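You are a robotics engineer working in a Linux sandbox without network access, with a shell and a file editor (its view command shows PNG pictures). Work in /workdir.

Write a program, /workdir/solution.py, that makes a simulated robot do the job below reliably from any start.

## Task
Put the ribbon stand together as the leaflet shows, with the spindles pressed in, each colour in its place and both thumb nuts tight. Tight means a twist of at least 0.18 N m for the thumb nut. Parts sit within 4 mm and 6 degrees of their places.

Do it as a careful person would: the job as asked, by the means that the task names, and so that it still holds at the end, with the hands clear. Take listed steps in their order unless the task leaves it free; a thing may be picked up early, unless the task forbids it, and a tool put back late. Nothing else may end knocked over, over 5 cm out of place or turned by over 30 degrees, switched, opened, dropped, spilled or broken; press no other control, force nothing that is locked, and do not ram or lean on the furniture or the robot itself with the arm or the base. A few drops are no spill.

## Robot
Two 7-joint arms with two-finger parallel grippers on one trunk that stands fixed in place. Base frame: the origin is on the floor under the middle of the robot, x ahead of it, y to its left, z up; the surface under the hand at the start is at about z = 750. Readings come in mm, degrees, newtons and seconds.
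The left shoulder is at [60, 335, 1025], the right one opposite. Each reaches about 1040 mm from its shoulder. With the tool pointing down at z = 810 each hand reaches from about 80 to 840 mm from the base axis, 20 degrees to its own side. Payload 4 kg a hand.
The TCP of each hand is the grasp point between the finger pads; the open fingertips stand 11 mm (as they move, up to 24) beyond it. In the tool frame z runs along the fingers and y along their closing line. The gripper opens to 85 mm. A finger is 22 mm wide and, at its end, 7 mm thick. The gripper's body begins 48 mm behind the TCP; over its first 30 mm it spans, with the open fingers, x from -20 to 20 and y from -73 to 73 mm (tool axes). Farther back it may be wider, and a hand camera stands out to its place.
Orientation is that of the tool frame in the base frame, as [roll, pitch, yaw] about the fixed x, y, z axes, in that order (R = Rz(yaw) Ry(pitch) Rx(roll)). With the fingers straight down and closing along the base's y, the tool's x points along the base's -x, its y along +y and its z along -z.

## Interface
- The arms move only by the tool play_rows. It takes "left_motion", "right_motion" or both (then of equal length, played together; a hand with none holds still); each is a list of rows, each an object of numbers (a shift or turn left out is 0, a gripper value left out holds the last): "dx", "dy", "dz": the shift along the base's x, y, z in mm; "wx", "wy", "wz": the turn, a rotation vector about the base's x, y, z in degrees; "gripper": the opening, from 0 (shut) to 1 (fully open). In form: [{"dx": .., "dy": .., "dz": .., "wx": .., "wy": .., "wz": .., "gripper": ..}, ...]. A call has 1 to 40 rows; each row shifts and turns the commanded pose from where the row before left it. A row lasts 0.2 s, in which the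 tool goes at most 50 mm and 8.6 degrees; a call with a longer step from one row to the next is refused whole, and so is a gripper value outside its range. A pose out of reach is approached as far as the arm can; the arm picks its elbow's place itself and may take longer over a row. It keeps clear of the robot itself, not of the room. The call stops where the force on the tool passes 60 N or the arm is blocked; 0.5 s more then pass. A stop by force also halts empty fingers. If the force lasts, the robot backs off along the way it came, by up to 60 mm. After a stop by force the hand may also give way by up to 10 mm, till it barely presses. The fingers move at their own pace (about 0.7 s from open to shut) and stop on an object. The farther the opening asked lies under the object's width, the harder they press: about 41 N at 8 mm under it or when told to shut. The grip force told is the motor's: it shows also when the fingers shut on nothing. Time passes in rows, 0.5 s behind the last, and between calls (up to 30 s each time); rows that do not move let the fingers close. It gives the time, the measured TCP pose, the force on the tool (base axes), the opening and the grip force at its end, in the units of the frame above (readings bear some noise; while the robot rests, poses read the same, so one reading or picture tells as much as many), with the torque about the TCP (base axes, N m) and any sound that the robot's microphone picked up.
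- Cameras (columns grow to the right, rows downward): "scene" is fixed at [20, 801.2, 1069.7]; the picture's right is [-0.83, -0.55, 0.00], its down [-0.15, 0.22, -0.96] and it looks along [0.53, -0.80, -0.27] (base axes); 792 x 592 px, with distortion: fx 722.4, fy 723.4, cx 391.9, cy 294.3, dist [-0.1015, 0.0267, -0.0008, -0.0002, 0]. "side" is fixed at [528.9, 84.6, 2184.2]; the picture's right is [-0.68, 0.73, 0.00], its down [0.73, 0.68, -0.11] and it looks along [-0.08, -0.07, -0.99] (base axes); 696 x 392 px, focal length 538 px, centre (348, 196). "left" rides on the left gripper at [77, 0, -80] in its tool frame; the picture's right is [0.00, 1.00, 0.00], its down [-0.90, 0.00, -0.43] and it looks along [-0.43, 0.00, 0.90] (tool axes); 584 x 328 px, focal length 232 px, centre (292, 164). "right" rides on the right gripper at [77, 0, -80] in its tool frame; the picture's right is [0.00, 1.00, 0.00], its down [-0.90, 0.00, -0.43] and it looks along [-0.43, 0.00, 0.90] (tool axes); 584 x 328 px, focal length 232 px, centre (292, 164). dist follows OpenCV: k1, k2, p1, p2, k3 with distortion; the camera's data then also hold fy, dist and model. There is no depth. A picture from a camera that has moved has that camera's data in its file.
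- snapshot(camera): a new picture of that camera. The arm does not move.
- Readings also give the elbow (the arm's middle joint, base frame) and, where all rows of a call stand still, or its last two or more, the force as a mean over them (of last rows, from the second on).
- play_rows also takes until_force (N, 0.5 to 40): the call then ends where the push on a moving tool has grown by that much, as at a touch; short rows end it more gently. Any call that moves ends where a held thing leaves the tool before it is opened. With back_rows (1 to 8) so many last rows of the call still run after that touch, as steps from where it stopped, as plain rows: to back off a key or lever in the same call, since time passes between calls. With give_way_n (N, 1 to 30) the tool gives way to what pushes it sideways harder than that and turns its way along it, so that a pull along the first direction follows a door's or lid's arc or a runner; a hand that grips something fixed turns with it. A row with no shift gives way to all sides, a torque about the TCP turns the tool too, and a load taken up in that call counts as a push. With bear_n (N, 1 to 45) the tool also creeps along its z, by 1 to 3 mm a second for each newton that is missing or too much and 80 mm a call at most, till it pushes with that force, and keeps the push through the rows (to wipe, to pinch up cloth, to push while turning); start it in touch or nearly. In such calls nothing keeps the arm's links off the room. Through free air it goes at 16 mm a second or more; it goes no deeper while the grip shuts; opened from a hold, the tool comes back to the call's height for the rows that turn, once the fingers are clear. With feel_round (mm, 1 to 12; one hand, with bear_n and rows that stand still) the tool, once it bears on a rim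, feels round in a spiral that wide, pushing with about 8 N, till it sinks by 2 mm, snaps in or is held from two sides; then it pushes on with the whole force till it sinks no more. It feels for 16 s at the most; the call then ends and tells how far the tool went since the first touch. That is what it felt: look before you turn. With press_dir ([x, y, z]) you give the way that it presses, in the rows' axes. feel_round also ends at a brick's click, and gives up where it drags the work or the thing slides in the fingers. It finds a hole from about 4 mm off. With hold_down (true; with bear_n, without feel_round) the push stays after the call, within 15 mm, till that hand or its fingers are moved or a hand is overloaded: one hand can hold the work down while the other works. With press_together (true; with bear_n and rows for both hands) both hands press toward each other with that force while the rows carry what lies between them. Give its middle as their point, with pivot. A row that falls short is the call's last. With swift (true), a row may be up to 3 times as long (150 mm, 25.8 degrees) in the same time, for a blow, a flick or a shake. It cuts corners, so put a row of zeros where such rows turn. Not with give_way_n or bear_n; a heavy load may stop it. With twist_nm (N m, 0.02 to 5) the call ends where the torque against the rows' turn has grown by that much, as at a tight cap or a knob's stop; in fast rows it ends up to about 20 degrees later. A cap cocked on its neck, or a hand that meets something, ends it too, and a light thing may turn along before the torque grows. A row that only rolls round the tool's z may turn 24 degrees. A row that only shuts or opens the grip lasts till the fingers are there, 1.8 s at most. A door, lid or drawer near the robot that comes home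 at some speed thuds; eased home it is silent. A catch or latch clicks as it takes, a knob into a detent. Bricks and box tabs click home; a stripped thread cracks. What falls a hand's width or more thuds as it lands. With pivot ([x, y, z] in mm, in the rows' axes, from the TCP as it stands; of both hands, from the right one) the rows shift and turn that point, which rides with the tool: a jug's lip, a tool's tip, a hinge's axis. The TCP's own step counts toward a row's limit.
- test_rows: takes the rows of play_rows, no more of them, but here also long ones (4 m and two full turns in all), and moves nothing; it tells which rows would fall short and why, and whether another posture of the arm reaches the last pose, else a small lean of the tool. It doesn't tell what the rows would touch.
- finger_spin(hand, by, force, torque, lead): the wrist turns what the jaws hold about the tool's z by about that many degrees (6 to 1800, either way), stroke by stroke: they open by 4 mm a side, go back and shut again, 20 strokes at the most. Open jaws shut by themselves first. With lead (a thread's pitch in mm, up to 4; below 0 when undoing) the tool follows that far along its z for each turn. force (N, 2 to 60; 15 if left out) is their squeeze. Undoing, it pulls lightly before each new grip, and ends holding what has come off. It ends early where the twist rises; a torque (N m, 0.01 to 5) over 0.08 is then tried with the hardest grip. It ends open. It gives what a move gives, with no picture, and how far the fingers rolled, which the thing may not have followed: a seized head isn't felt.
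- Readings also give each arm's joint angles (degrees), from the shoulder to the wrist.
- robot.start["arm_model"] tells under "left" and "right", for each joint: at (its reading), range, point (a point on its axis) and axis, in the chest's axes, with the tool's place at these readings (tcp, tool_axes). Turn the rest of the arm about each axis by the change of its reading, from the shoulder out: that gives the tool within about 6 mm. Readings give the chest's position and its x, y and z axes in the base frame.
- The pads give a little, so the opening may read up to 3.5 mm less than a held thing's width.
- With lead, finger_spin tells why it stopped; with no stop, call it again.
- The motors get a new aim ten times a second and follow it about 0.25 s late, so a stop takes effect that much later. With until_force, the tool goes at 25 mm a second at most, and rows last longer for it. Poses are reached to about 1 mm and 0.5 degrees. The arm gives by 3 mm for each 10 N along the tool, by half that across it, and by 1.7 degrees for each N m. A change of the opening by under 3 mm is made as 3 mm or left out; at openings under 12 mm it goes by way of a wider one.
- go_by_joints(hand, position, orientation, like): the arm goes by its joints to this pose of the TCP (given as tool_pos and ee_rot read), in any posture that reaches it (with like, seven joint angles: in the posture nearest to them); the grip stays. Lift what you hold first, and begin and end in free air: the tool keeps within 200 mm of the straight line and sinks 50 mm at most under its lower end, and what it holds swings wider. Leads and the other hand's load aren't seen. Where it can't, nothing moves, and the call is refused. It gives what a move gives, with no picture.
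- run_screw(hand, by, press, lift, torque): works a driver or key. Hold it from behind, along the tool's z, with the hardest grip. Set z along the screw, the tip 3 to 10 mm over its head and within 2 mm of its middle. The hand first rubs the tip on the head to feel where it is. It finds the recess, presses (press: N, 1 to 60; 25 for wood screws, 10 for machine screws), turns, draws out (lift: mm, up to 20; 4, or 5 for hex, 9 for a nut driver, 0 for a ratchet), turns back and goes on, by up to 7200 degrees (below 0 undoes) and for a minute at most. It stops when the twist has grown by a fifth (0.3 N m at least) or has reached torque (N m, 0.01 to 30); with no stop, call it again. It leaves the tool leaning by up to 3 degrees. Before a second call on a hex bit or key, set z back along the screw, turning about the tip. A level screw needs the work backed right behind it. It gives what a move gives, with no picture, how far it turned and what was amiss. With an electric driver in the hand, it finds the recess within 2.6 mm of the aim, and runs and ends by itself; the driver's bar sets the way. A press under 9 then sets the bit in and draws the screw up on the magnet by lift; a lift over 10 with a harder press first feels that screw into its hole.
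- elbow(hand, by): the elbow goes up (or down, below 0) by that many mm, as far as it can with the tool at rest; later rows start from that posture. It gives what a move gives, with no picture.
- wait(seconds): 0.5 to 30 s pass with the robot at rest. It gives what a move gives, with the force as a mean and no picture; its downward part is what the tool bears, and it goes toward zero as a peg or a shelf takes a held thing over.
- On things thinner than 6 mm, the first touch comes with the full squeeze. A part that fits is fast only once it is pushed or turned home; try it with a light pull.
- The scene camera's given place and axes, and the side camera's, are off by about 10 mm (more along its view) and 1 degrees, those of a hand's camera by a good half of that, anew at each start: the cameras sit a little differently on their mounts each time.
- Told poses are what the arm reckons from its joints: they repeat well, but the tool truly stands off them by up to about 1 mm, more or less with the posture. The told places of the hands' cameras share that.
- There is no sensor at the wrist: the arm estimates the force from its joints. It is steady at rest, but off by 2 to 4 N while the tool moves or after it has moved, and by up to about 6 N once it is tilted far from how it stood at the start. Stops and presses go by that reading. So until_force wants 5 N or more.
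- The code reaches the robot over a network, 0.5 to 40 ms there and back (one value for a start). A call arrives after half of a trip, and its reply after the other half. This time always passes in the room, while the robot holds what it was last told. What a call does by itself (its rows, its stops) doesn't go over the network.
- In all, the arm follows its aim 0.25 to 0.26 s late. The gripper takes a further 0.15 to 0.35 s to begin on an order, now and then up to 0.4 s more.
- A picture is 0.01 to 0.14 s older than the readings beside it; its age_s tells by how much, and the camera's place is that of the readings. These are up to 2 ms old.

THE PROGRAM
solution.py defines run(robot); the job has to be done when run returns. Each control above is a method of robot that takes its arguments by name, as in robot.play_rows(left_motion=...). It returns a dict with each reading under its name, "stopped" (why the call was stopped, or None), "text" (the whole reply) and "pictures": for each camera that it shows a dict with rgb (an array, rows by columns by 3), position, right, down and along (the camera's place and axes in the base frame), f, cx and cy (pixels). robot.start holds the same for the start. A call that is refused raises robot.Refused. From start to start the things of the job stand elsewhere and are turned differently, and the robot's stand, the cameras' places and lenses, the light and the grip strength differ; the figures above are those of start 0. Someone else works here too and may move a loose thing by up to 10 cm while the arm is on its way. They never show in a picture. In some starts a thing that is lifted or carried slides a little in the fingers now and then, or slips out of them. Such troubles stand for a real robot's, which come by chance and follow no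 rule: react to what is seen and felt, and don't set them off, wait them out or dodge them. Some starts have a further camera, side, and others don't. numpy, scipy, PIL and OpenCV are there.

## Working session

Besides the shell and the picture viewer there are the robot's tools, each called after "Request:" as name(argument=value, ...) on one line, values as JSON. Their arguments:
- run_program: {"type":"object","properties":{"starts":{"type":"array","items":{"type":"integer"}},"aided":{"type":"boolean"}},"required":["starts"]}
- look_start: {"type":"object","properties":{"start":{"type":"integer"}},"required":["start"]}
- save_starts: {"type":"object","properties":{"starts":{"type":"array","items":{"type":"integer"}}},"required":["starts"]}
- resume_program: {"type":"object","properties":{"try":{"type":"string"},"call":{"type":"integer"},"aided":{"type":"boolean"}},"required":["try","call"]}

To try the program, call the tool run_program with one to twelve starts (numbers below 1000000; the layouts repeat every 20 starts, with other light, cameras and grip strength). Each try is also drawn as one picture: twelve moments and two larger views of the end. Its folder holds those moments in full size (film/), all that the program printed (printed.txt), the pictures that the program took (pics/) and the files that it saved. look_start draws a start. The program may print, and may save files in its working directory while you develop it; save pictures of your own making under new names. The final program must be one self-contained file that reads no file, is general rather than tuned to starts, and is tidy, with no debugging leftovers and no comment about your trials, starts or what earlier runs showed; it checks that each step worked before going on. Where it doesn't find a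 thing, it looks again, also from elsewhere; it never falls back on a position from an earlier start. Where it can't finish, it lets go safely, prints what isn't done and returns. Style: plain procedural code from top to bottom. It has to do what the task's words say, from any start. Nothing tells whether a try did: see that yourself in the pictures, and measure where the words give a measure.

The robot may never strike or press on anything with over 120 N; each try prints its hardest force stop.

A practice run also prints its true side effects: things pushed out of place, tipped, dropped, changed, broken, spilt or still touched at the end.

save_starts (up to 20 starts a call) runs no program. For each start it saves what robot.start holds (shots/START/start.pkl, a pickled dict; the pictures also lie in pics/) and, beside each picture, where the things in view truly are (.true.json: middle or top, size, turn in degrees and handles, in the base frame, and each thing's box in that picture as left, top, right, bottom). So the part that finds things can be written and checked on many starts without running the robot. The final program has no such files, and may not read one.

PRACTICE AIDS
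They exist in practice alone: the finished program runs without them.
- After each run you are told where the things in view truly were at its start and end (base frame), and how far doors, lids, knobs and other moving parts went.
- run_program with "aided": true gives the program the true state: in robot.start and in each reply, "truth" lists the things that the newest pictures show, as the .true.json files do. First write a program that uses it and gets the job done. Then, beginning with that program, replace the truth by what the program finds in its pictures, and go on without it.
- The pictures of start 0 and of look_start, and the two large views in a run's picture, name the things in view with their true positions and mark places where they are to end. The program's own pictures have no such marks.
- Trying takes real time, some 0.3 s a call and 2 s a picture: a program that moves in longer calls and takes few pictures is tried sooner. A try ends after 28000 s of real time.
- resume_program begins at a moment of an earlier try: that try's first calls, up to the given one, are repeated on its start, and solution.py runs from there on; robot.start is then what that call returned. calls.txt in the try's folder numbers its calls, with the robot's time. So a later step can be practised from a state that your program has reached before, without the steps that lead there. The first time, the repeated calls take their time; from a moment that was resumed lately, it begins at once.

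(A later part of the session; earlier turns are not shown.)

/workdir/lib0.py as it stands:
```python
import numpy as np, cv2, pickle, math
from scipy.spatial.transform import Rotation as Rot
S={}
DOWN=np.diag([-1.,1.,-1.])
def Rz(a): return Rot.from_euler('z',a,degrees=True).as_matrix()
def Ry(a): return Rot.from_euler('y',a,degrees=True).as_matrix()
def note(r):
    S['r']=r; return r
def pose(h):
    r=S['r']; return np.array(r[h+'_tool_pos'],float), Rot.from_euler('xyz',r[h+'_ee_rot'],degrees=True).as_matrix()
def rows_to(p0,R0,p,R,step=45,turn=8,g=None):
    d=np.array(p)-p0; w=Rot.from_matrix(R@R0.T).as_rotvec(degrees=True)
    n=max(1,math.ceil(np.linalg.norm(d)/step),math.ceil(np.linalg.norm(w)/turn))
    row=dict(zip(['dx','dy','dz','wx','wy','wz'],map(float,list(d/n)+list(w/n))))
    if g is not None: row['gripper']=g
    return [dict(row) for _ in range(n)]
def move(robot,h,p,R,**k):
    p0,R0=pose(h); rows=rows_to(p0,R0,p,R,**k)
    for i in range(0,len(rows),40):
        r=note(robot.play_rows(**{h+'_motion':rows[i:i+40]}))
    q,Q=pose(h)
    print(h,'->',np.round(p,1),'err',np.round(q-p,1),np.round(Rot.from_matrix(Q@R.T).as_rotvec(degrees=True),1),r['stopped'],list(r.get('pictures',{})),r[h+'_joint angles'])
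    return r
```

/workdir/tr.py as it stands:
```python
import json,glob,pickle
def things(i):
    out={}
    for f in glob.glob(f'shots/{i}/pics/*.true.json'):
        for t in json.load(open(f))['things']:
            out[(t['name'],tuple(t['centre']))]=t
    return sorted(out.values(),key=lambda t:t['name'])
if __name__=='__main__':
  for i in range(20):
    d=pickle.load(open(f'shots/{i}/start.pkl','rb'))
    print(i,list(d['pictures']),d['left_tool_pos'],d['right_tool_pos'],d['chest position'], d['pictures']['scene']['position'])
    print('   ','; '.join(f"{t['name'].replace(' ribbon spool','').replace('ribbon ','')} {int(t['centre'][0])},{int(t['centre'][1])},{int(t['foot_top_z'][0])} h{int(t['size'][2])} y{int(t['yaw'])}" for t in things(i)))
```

View /workdir/v/a.png

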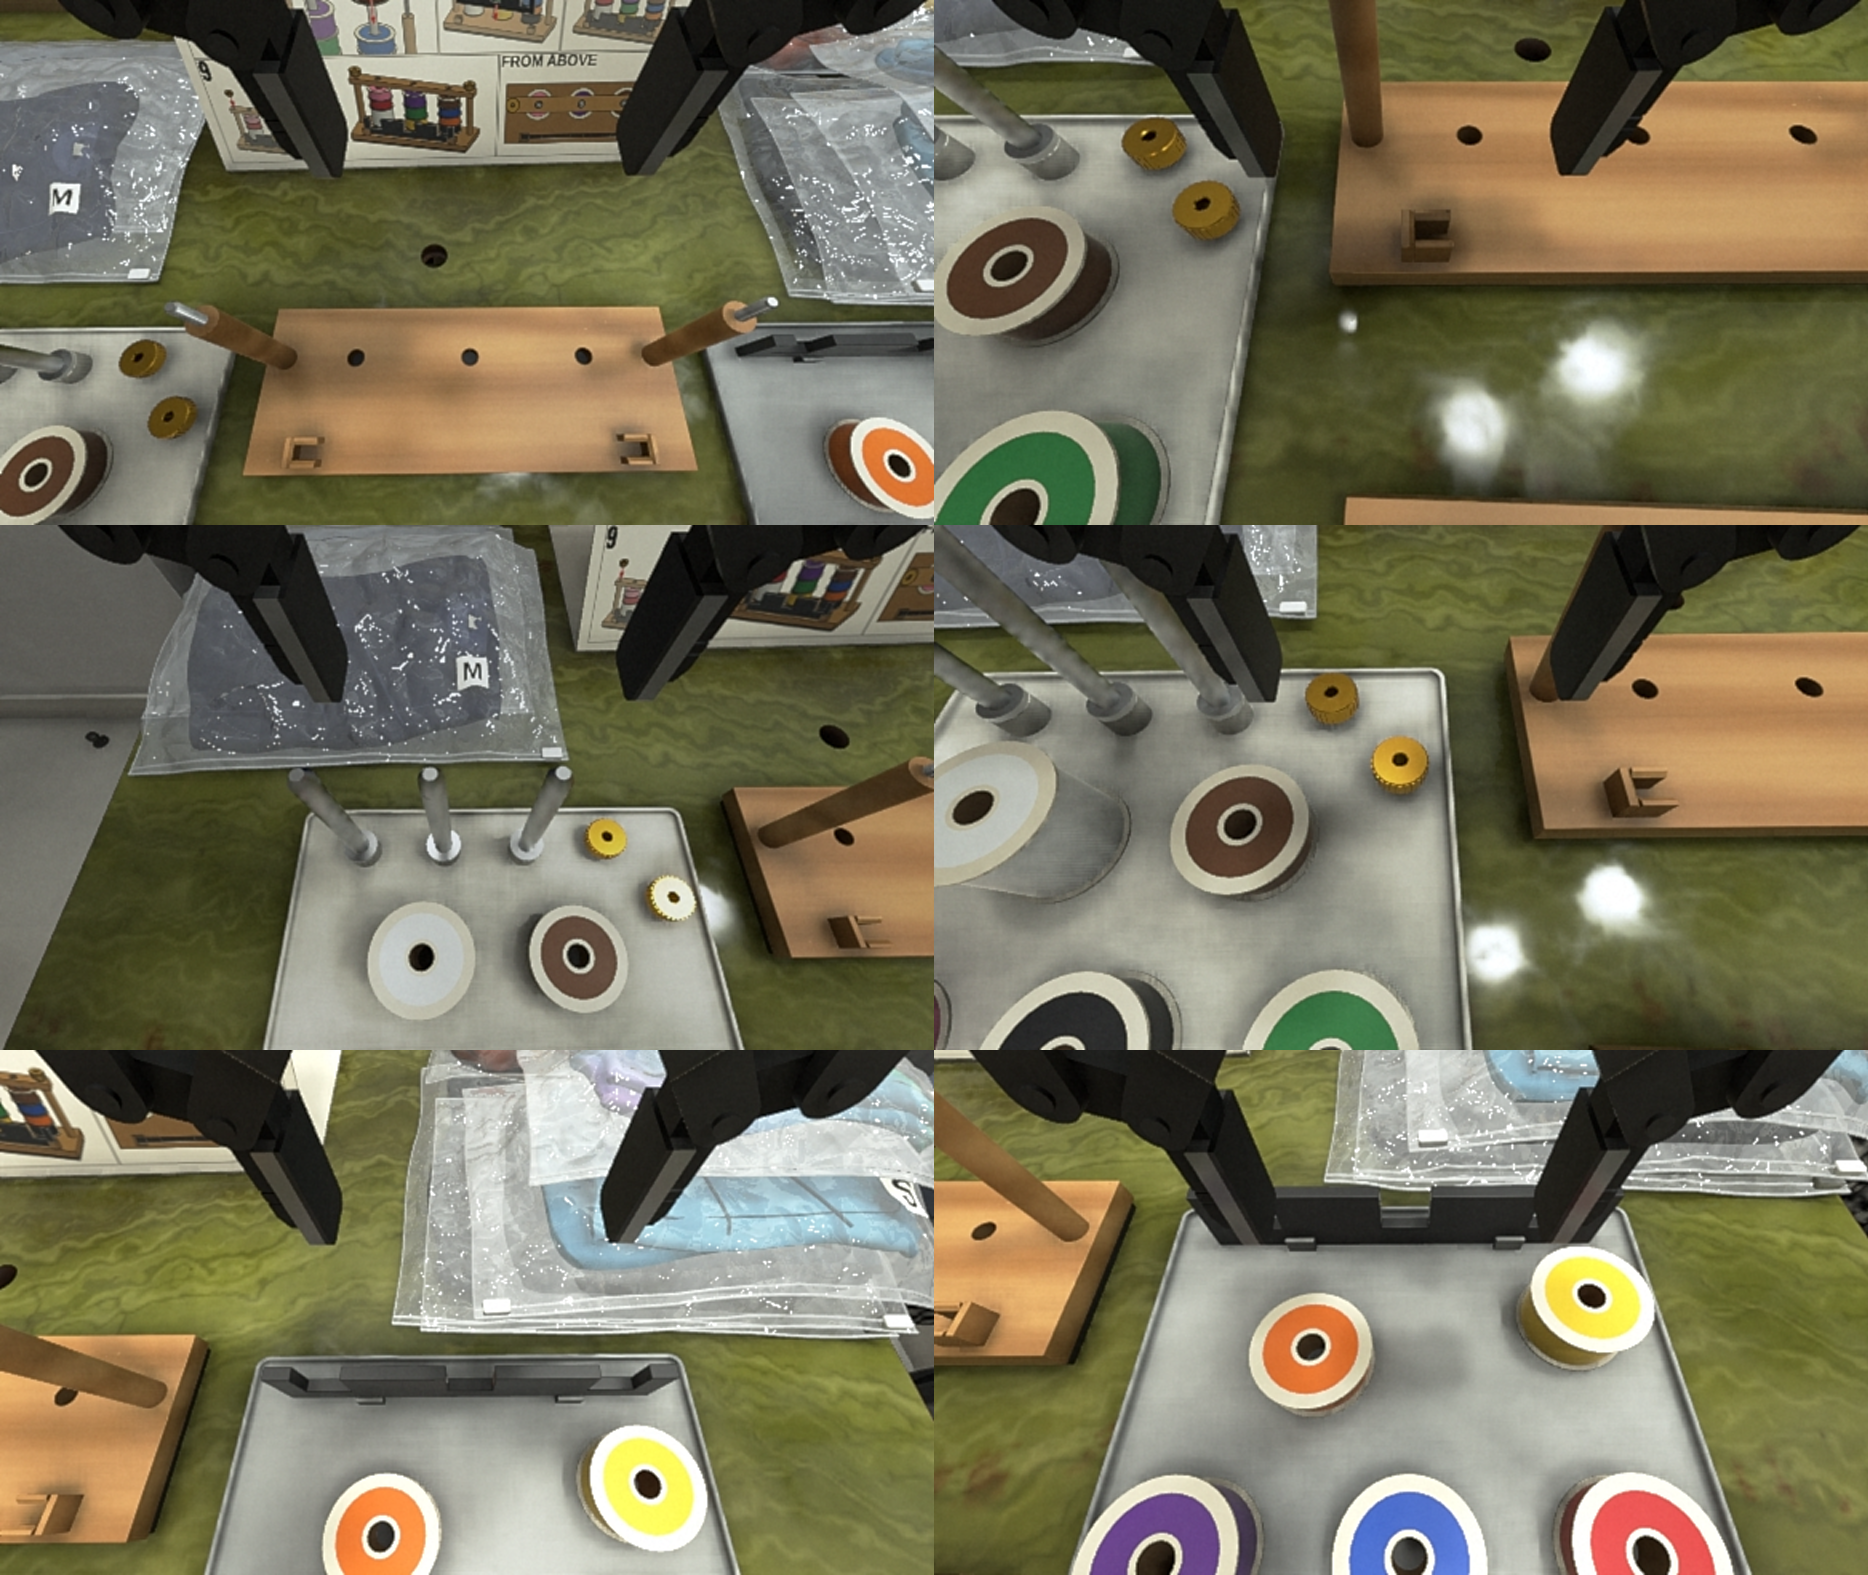

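```bash
cd /workdir
cat lib0.py > solution.py; cat >> solution.py <<'E'
def run(robot):
    note(robot.start)
    shots=[]
    def snap(c,tag=''):
        r=robot.snapshot(camera=c); p=dict(r['pictures'][c]); p['cam']=c; p['tag']=tag; p['truth']=r.get('truth'); p['read']={k:v for k,v in S['r'].items() if k not in('pictures','truth','arm_model')}; shots.append(p); return r
    def show(h,t):
        r=S['r']; print(t,r['clock'],r[h+'_tool_pos'],r[h+'_ee_rot'],r[h+'_ft_force'],r[h+'_torque'],r[h+'_opening'],r[h+'_finger_force'])
    h='left'
    show(h,'start')
    for d in ({'dy':40},{'dy':40},{'dx':-40},{'dz':-40}):
        note(robot.play_rows(left_motion=[d]*2)); show(h,d)
        note(robot.wait(seconds=0.5)); show(h,'wait')
    note(robot.play_rows(left_motion=[{}])); show(h,'zero')
    for d in ({'dx':0.3},{'dx':0.3},{'dx':0.3},{'dx':-0.5},{'dy':0.5},{'dy':0.5},{'dz':-0.5},{'dz':-0.5}):
        note(robot.play_rows(left_motion=[d])); show(h,d)
    print(robot.test_rows(left_motion=[{'dx':500}]))
    print(robot.test_rows(left_motion=[{'dx':50},{'wz':-90}])['text'])
    print(robot.test_rows(left_motion=[{'dx':50},{'wz':90}])['text'])
    for h,sg in (('left',1),('right',-1)):
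        for yaw in (20,90,180,270):
            move(robot,h,[430,315*sg,960],Rz(yaw*sg)@DOWN); note(robot.wait(seconds=0.5)); snap(h,'cal')
        for yaw,lean,z in ((180,25,960),(180,25,880),(135,25,900),(225,25,900)):
            move(robot,h,[430,315*sg,z+(40 if h=='left' else 0)],Rz((yaw-180)*sg)@Ry(-lean)@Rz(180)@DOWN); note(robot.wait(seconds=0.5)); snap(h,'cal')
        move(robot,h,[430,315*sg,1000],Rz(180)@DOWN)
    h='left'
    RL=Ry(-25)@Rz(180)@DOWN
    for p in ([480,0,1000],[480,0,900],[480,100,910],[500,-100,910],[440,100,820],[440,-100,820],[330,-100,820],[330,100,820],[330,100,920],[470,210,900],[470,210,800],[470,210,920],[500,350,920]):
        move(robot,h,p,RL); note(robot.wait(seconds=0.5)); snap(h,'geo')
    move(robot,h,[300,500,950],Rz(150)@DOWN)
    for g in (1,0.7,0.4,0.2,0):
        note(robot.play_rows(left_motion=[{'gripper':g}])); show(h,g); snap('scene','grip'); snap('left','grip')
    move(robot,h,[300,500,950],Rz(60)@DOWN)
    for g in (0,0.2,0.4,0.7,1):
        note(robot.play_rows(left_motion=[{'gripper':g}])); show(h,g); snap('scene','grip')
    h='right'
    for p in ([500,-315,900],[510,-315,840],[560,-360,840]):
        move(robot,h,p,RL); note(robot.wait(seconds=0.5)); snap(h,'geo')
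    pickle.dump(shots,open('shots.pkl','wb'))
E
```

```text
(no output)
```

Request:
run_program(starts=[0], aided=true)

```text
start 0: the program ran to its end; ended at 133 s after 145 calls; force stops 0; side effects: none; picture: runs/003_start0/film.png
truly, at the start (base frame, mm): ribbon stand base middle [515.0, 0.0, 818.0], turned -90.0 degrees; white ribbon spool middle [462.0, 359.0, 775.0], turned -90.0 degrees; red ribbon spool middle [380.0, -403.0, 764.0], turned -90.0 degrees; pink ribbon spool middle [380.0, 403.0, 764.0], turned -90.0 degrees; yellow ribbon spool middle [484.0, -402.0, 768.0], turned 109.0 degrees; green ribbon spool middle [380.0, 227.0, 768.0], turned -90.0 degrees; purple ribbon spool middle [380.0, -227.0, 768.0], turned -90.0 degrees; black ribbon spool middle [380.0, 315.0, 764.0], turned -90.0 degrees; orange ribbon spool middle [462.0, -271.0, 764.0], turned -90.0 degrees; blue ribbon spool middle [380.0, -315.0, 764.0], turned -90.0 degrees; brown ribbon spool middle [462.0, 271.0, 764.0], turned -90.0 degrees; ribbon guide middle [538.0, -315.0, 774.0], turned -90.0 degrees; top bar middle [362.0, -10.0, 756.0], turned -92.0 degrees; spindle middle [530.0, 405.0, 813.0], turned -90.0 degrees; spindle middle [530.0, 350.0, 813.0], turned -90.0 degrees; spindle middle [530.0, 295.0, 813.0], turned -90.0 degrees
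truly, at the end (base frame, mm): ribbon stand base middle [515.0, 0.0, 818.0], turned -90.0 degrees; white ribbon spool middle [462.0, 359.0, 775.0], turned -90.0 degrees; red ribbon spool middle [380.0, -403.0, 764.0], turned -90.0 degrees; pink ribbon spool middle [380.0, 403.0, 764.0], turned -90.0 degrees; yellow ribbon spool middle [484.0, -402.0, 768.0], turned 109.0 degrees; green ribbon spool middle [380.0, 227.0, 768.0], turned -90.0 degrees; purple ribbon spool middle [380.0, -227.0, 768.0], turned -90.0 degrees; black ribbon spool middle [380.0, 315.0, 764.0], turned -90.0 degrees; orange ribbon spool middle [462.0, -271.0, 764.0], turned -90.0 degrees; blue ribbon spool middle [380.0, -315.0, 764.0], turned -90.0 degrees; brown ribbon spool middle [462.0, 271.0, 764.0], turned -90.0 degrees; ribbon guide middle [538.0, -315.0, 774.0], turned -90.0 degrees; top bar middle [362.0, -10.0, 756.0], turned -92.0 degrees; spindle middle [530.0, 405.0, 813.0], turned -90.0 degrees; spindle middle [530.0, 350.0, 813.0], turned -90.0 degrees; spindle middle [530.0, 295.0, 813.0], turned -90.0 degrees
1.0, 21.1, 126.5, 48.6, 7.8, -89.4]
left -> [ 440 -100  820] err [ 0.2  0.2 -0.5] [ 0.4 -0.1  0.2] None [] [62.3, 43.0, 3.9, 94.8, 35.0, 34.7, -87.6]
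left -> [ 330 -100  820] err [-0.1 -0.1 -0.4] [-0.1 -0.1  0.1] None [] [77.2, 38.9, 7.7, 104.7, 35.8, 33.6, -101.2]
left -> [330 100 820] err [-0.3  0.2  0.1] [-0.2  0.1 -0.2] None [] [86.4, 29.1, 37.3, 139.5, 59.4, 3.4, -114.0]
left -> [330 100 920] err [0.1 0.  0. ] [-0.1  0.  -0.1] None [] [70.2, 8.8, 13.4, 131.2, 37.5, 31.8, -87.9]
left -> [470 210 900] err [-1.2 -0.4  0.3] [-0.  -0.  -0.1] None [] [32.2, 15.3, 11.1, 127.4, 23.8, 15.5, -43.8]
left -> [470 210 800] err [ 0.4 -0.2 -0.7] [ 0.   0.1 -0.1] None [] [41.2, 33.0, 24.5, 133.6, 25.9, -8.3, -49.3]
left -> [470 210 920] err [0.5 0.6 0.2] [-0.  -0.  -0.1] None [] [29.4, 12.8, 7.9, 125.3, 21.9, 20.0, -41.2]
left -> [500 350 920] err [ 0.7  0.2 -0.2] [-0.3 -0.2 -0. ] None [] [-11.8, 14.1, -9.0, 124.1, 1.4, 16.8, 2.2]
left -> [300 500 950] err [-0.3 -0.6  0.1] [ 0.1 -0.   0.1] None [] [-44.8, 5.6, -10.0, 120.4, 1.2, 54.0, 63.9]
1 112.0 [299.8, 499.5, 950.2] [180.0, 0.2, -29.8] [2.3, -0.8, -1.6] [0.19, 0.36, -0.1] 85.1 0.1
0.7 113.5 [299.8, 499.5, 950.1] [180.0, 0.2, -29.8] [2.4, -0.8, -1.6] [0.2, 0.37, -0.1] 59.2 0.1
0.4 114.6 [299.8, 499.5, 950.1] [180.0, 0.2, -29.8] [2.2, -0.8, -1.7] [0.2, 0.35, -0.11] 34.4 0.0
0.2 115.8 [299.8, 499.5, 950.1] [180.0, 0.2, -29.8] [2.4, -0.7, -1.7] [0.19, 0.36, -0.1] 17.3 0.1
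0 117.0 [299.8, 499.5, 950.1] [180.0, 0.2, -29.8] [2.2, -0.7, -1.5] [0.19, 0.35, -0.09] 0.0 30.5
left -> [300 500 950] err [ 0.5 -0.4 -0.2] [-0.1 -0.1 -0.1] None [] [-50.3, 6.0, -16.1, 120.1, 2.0, 54.1, 153.3]
0 120.8 [300.6, 499.5, 950.0] [-179.9, 0.0, -120.0] [-0.6, -0.3, -1.1] [0.06, -0.21, 0.13] 0.0 29.8
0.2 121.9 [300.6, 499.5, 950.0] [-179.9, 0.0, -120.0] [-0.6, -0.3, -1.2] [0.06, -0.2, 0.14] 16.7 0.0
0.4 123.1 [300.6, 499.5, 950.0] [-179.9, 0.0, -120.0] [-0.7, -0.4, -1.4] [0.08, -0.23, 0.14] 34.0 0.0
0.7 124.5 [300.6, 499.5, 950.0] [-179.9, 0.0, -120.0] [-0.5, -0.3, -1.2] [0.07, -0.2, 0.14] 59.9 0.1
1 125.6 [300.6, 499.5, 950.0] [-179.9, 0.0, -120.0] [-0.7, -0.4, -1.4] [0.09, -0.21, 0.14] 84.8 0.1
right -> [ 500 -315  900] err [-0.4 -0.1 -0.2] [-0.2  0.5  0.3] None [] [45.2, 22.1, 55.1, 127.0, -55.5, 24.0, 52.9]
right -> [ 510 -315  840] err [ 0.   0.  -0.8] [-0.3 -0.3 -0.1] None [] [26.4, 28.0, 31.3, 129.6, -90.1, 13.2, 85.6]
right -> [ 560 -360  840] err [ 0.3 -0.4 -0.9] [ 0.1  0.1 -0.1] None [] [20.1, 33.0, 34.7, 120.2, -76.0, 21.3, 76.2]
```

```bash
cd /workdir; ls runs; cut -c1-420 runs/003*/printed.txt | head -40
```

```text
002_start0
003_start0
start 0.0 [437.4, 143.3, 1050.5] [-179.9, 0.1, -180.0] [0.0, 0.0, 0.0] [0.0, 0.0, 0.0] 85.1 0.0
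{'dy': 40} 1.7 [437.2, 222.6, 1050.7] [-179.9, 0.0, -180.0] [0.7, -1.4, -0.9] [0.25, -0.07, 0.11] 85.1 0.1
wait 2.7 [437.3, 222.7, 1050.7] [-179.9, 0.1, -180.0] [0.7, -1.5, -0.7] [0.25, -0.06, 0.12] 85.1 0.1
{'dy': 40} 3.7 [438.0, 303.0, 1050.0] [-179.8, 0.2, -180.0] [1.5, 0.2, -0.8] [-0.06, -0.01, 0.1] 85.1 0.1
wait 4.7 [437.9, 302.6, 1049.5] [-179.9, 0.1, -180.0] [0.3, -0.2, -2.0] [0.02, -0.16, 0.16] 85.1 0.0
{'dx': -40} 5.6 [357.0, 302.9, 1050.1] [-180.0, 0.3, 180.0] [0.5, 0.9, -0.1] [-0.08, -0.01, 0.11] 85.1 0.1
wait 6.6 [357.4, 302.4, 1050.3] [-179.9, 0.1, -180.0] [0.8, 1.6, -1.3] [-0.21, 0.04, 0.02] 85.1 0.0
{'dz': -40} 8.3 [357.2, 303.9, 970.5] [-179.9, 0.1, -180.0] [1.3, -0.8, -0.3] [0.15, 0.16, 0.16] 85.1 0.1
wait 9.3 [357.2, 303.8, 970.5] [-179.9, 0.1, -180.0] [1.3, -1.1, -0.3] [0.18, 0.17, 0.15] 85.1 0.0
zero 10.1 [357.2, 303.8, 970.5] [-179.9, 0.1, -180.0] [1.2, -0.9, -0.3] [0.16, 0.15, 0.15] 85.1 0.1
{'dx': 0.3} 10.8 [357.2, 303.8, 970.5] [-179.9, 0.1, -180.0] [1.4, -1.0, -0.3] [0.15, 0.17, 0.15] 85.1 0.0
{'dx': 0.3} 11.5 [357.2, 303.8, 970.5] [-179.9, 0.1, -180.0] [1.3, -0.9, -0.4] [0.15, 0.17, 0.16] 85.1 0.1
{'dx': 0.3} 12.2 [358.7, 303.3, 970.5] [-179.9, 0.0, -180.0] [-0.5, 0.6, -1.7] [-0.16, -0.11, 0.12] 85.1 0.0
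{'dx': -0.5} 13.0 [357.8, 302.9, 970.4] [-179.9, 0.1, -180.0] [0.3, 1.6, -1.1] [-0.31, 0.1, 0.1] 85.1 0.1
{'dy': 0.5} 13.7 [358.2, 304.3, 970.5] [-179.9, 0.1, -180.0] [0.2, 0.6, -0.2] [-0.17, 0.1, 0.1] 85.1 0.1
{'dy': 0.5} 14.4 [358.1, 304.2, 970.4] [-179.9, 0.1, -180.0] [0.4, 0.6, -0.2] [-0.18, 0.13, 0.1] 85.1 0.1
{'dz': -0.5} 15.2 [357.9, 304.2, 969.3] [-179.9, 0.1, -180.0] [0.9, -1.1, 0.6] [0.01, 0.13, 0.12] 85.1 0.0
{'dz': -0.5} 15.9 [357.9, 304.2, 969.3] [-179.9, 0.1, -180.0] [0.7, -1.1, 0.5] [0.02, 0.11, 0.13] 85.1 0.1
{'stopped': None, 'text': 'left hand would fall short: row 1 (row 1: joint 7 at its end (1 is at the shoulder); short by 110.0 mm and 0.0 degrees; no clear posture reaches the last pose from here; it does with the tool turned by [0.0, -30.0, 0.0] degrees about the base axes)', 'left hand would fall short': 'row 1 (row 1: joint 7 at its end (1 is at the shoulder); short by 110.0 mm and 0.0 degrees; no clear posture re
left hand would fall short: row 2 (row 2: joint 6, 7 at its end (1 is at the shoulder); short by 2.0 mm and 10.0 degrees; another posture of the arm reaches the last pose)
every row is in reach
left -> [430 315 960] err [-0.2  0.6 -0.2] [-0.2  0.2  0.1] None [] [-15.6, 15.6, -21.9, 106.7, 6.6, 59.1, 150.9]
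left -> [430 315 960] err [ 0.2 -0.4 -0.2] [-0.2  0.2 -0. ] None [] [-5.8, 14.6, -9.7, 106.9, 2.6, 58.9, 85.0]
left -> [430 315 960] err [-0.2 -0.3 -0.1] [-0.1  0.2  0.3] None [] [6.4, 14.0, 5.3, 107.4, -1.6, 58.8, -0.8]
left -> [430 315 960] err [ 0.2 -0.6  0.1] [-0.3 -0.   0.1] None [] [18.3, 14.1, 20.1, 107.9, -5.9, 58.9, -85.8]
left -> [ 430  315 1000] err [ 0.  -0.9 -0.7] [ 0.1 -0.1 -0.1] None [] [19.7, -4.4, 15.1, 126.0, 5.5, 33.4, -8.2]
left -> [430 315 920] err [-0.6 -0.3  0.2] [-0.  -0.   0.1] None [] [17.7, 5.2, 15.4, 135.6, -0.6, 14.4, -2.2]
left -> [430 315 940] err [ 0.1  0.2 -0.3] [ 0.4 -0.1 -0.5] None [] [-27.6, 9.3, -13.5, 125.4, -32.7, 37.0, 85.1]
left -> [430 315 940] err [0.2 0.7 0.5] [ 0.2 -0.2  0.1] None [] [40.8, 9.8, 22.7, 124.9, 31.2, 38.6, -87.3]
left -> [ 430  315 1000] err [ 0.4 -0.1  0.7] [-0.2  0.   0. ] None [] [3.4, 11.3, 1.7, 102.5, -0.5, 66.1, -1.5]
right -> [ 430 -315  960] err [-0.4 -0.2 -0.1] [ 0.1 -0.1 -0.3] None [] [57.9, 31.6, 82.9, 109.2, -33.6, 70.0, -163.7]
right -> [ 430 -315  960] err [-0.8 -0.7 -0.4] [-0.1 -0.2 19.9] None [] [46.5, 75.0, 126.8, 109.1, -60.9, 117.5, -175.2]
right -> [ 430 -315  960] err [-1.9 -1.9 -0.9] [ -0.   -0.3 109.4] None [] [46.3, 74.9, 126.7, 109.4, -60.7, 117.4, -175.3]
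right -> [ 430 -315  960] err [ 0.   0.4 -1. ] [ 0.3 -0.  -0.1] None [] [58.5, 36.4, 88.6, 109.1, -38.4, 74.1, -48.0]
right -> [ 430 -315  960] err [0.9 0.2 0.8] [ 0.  -0.1  0.1] None [] [106.3, 5.4, 111.4, 132.1, -15.9, 25.5, 17.0]
right -> [ 430 -315  880] err [-0.3 -0.6 -0.8] [-0.  -0.   0.1] None [] [32.9, 13.3, 35.4, 140.2, -64.7, 8.6, 63.0]
right -> [ 430 -315  900] err [-0.1 -0.3 -0.2] [-0.2 -0.3 -0.2] None [] [3.7, 14.0, 23.3, 130.7, -52.3, 35.9, 106.6]
right -> [ 430 -315  900] err [0.  0.7 0.3] [-0.2 -0.1  0.2] None [] [79.9, 40.5, 88.9, 129.8, -43.2, 35.2, -10.5]
right -> [ 430 -315 1000] err [-0.4 -0.4  0.6] [ 0.3 -0.  -0.4] None [] [56.5, 21.2, 73.8, 104.2, -21.8, 71.1, 23.3]
left -> [ 480    0 1000] err [-0.1 -0.3 -0.5] [0.3 0.2 0. ] None [] [45.6, 22.1, -4.3, 93.3, 26.5, 51.2, -63.7]
```

```bash
cd /workdir; cat > mont.py <<'E'
import cv2,numpy as np
def mont(ims,cols,path,scale=1.0,labels=None):
    out=[]
    for i,a in enumerate(ims):
        a=np.ascontiguousarray(a)
        if a.dtype!=np.uint8: a=np.clip(a,0,255).astype(np.uint8)
        if a.ndim==2: a=cv2.cvtColor(a,cv2.COLOR_GRAY2RGB)
        if scale!=1: a=cv2.resize(a,None,fx=scale,fy=scale,interpolation=cv2.INTER_CUBIC if scale>1 else cv2.INTER_AREA)
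        a=a.copy()
        t=str(labels[i]) if labels is not None else str(i)
        cv2.putText(a,t,(4,14),cv2.FONT_HERSHEY_SIMPLEX,0.45,(0,0,0),3); cv2.putText(a,t,(4,14),cv2.FONT_HERSHEY_SIMPLEX,0.45,(255,255,0),1)
        out.append(a)
    H=max(a.shape[0] for a in out); W=max(a.shape[1] for a in out)
    rows=(len(out)+cols-1)//cols
    M=np.zeros((rows*H,cols*W,3),np.uint8)
    for i,a in enumerate(out): M[i//cols*H:i//cols*H+a.shape[0],i%cols*W:i%cols*W+a.shape[1]]=a
    cv2.imwrite(path,M[...,::-1])
E
python3 -c "
import pickle,numpy as np
from mont import mont
s=pickle.load(open('runs/003_start0/shots.pkl','rb'))
print([(i,p['cam'],p['tag']) for i,p in enumerate(s)])
idx=[i for i,p in enumerate(s) if p['tag']=='geo']
mont([s[i]['rgb'] for i in idx[:15]],3,'v/a.png',labels=idx)
idx=[i for i,p in enumerate(s) if p['tag']=='grip' and p['cam']=='scene']
mont([s[i]['rgb'] for i in (idx[0],idx[4],idx[5],idx[8])],2,'v/b.png')
print(set(t['name'] for p in s for t in p['truth']) if isinstance(s[0]['truth'],list) else s[0]['truth'].keys())
"

```

```text
[(0, 'left', 'cal'), (1, 'left', 'cal'), (2, 'left', 'cal'), (3, 'left', 'cal'), (4, 'left', 'cal'), (5, 'left', 'cal'), (6, 'left', 'cal'), (7, 'left', 'cal'), (8, 'right', 'cal'), (9, 'right', 'cal'), (10, 'right', 'cal'), (11, 'right', 'cal'), (12, 'right', 'cal'), (13, 'right', 'cal'), (14, 'right', 'cal'), (15, 'right', 'cal'), (16, 'left', 'geo'), (17, 'left', 'geo'), (18, 'left', 'geo'), (19, 'left', 'geo'), (20, 'left', 'geo'), (21, 'left', 'geo'), (22, 'left', 'geo'), (23, 'left', 'geo'), (24, 'left', 'geo'), (25, 'left', 'geo'), (26, 'left', 'geo'), (27, 'left', 'geo'), (28, 'left', 'geo'), (29, 'scene', 'grip'), (30, 'left', 'grip'), (31, 'scene', 'grip'), (32, 'left', 'grip'), (33, 'scene', 'grip'), (34, 'left',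 'grip'), (35, 'scene', 'grip'), (36, 'left', 'grip'), (37, 'scene', 'grip'), (38, 'left', 'grip'), (39, 'scene', 'grip'), (40, 'scene', 'grip'), (41, 'scene', 'grip'), (42, 'scene', 'grip'), (43, 'scene', 'grip'), (44, 'right', 'geo'), (45, 'right', 'geo'), (46, 'right', 'geo')]
{'ribbon guide', 'blue ribbon spool', 'orange ribbon spool', 'red ribbon spool', 'white ribbon spool', 'spindle', 'ribbon stand base', 'purple ribbon spool', 'black ribbon spool', 'brown ribbon spool', 'pink ribbon spool', 'green ribbon spool', 'yellow ribbon spool', 'top bar'}
```

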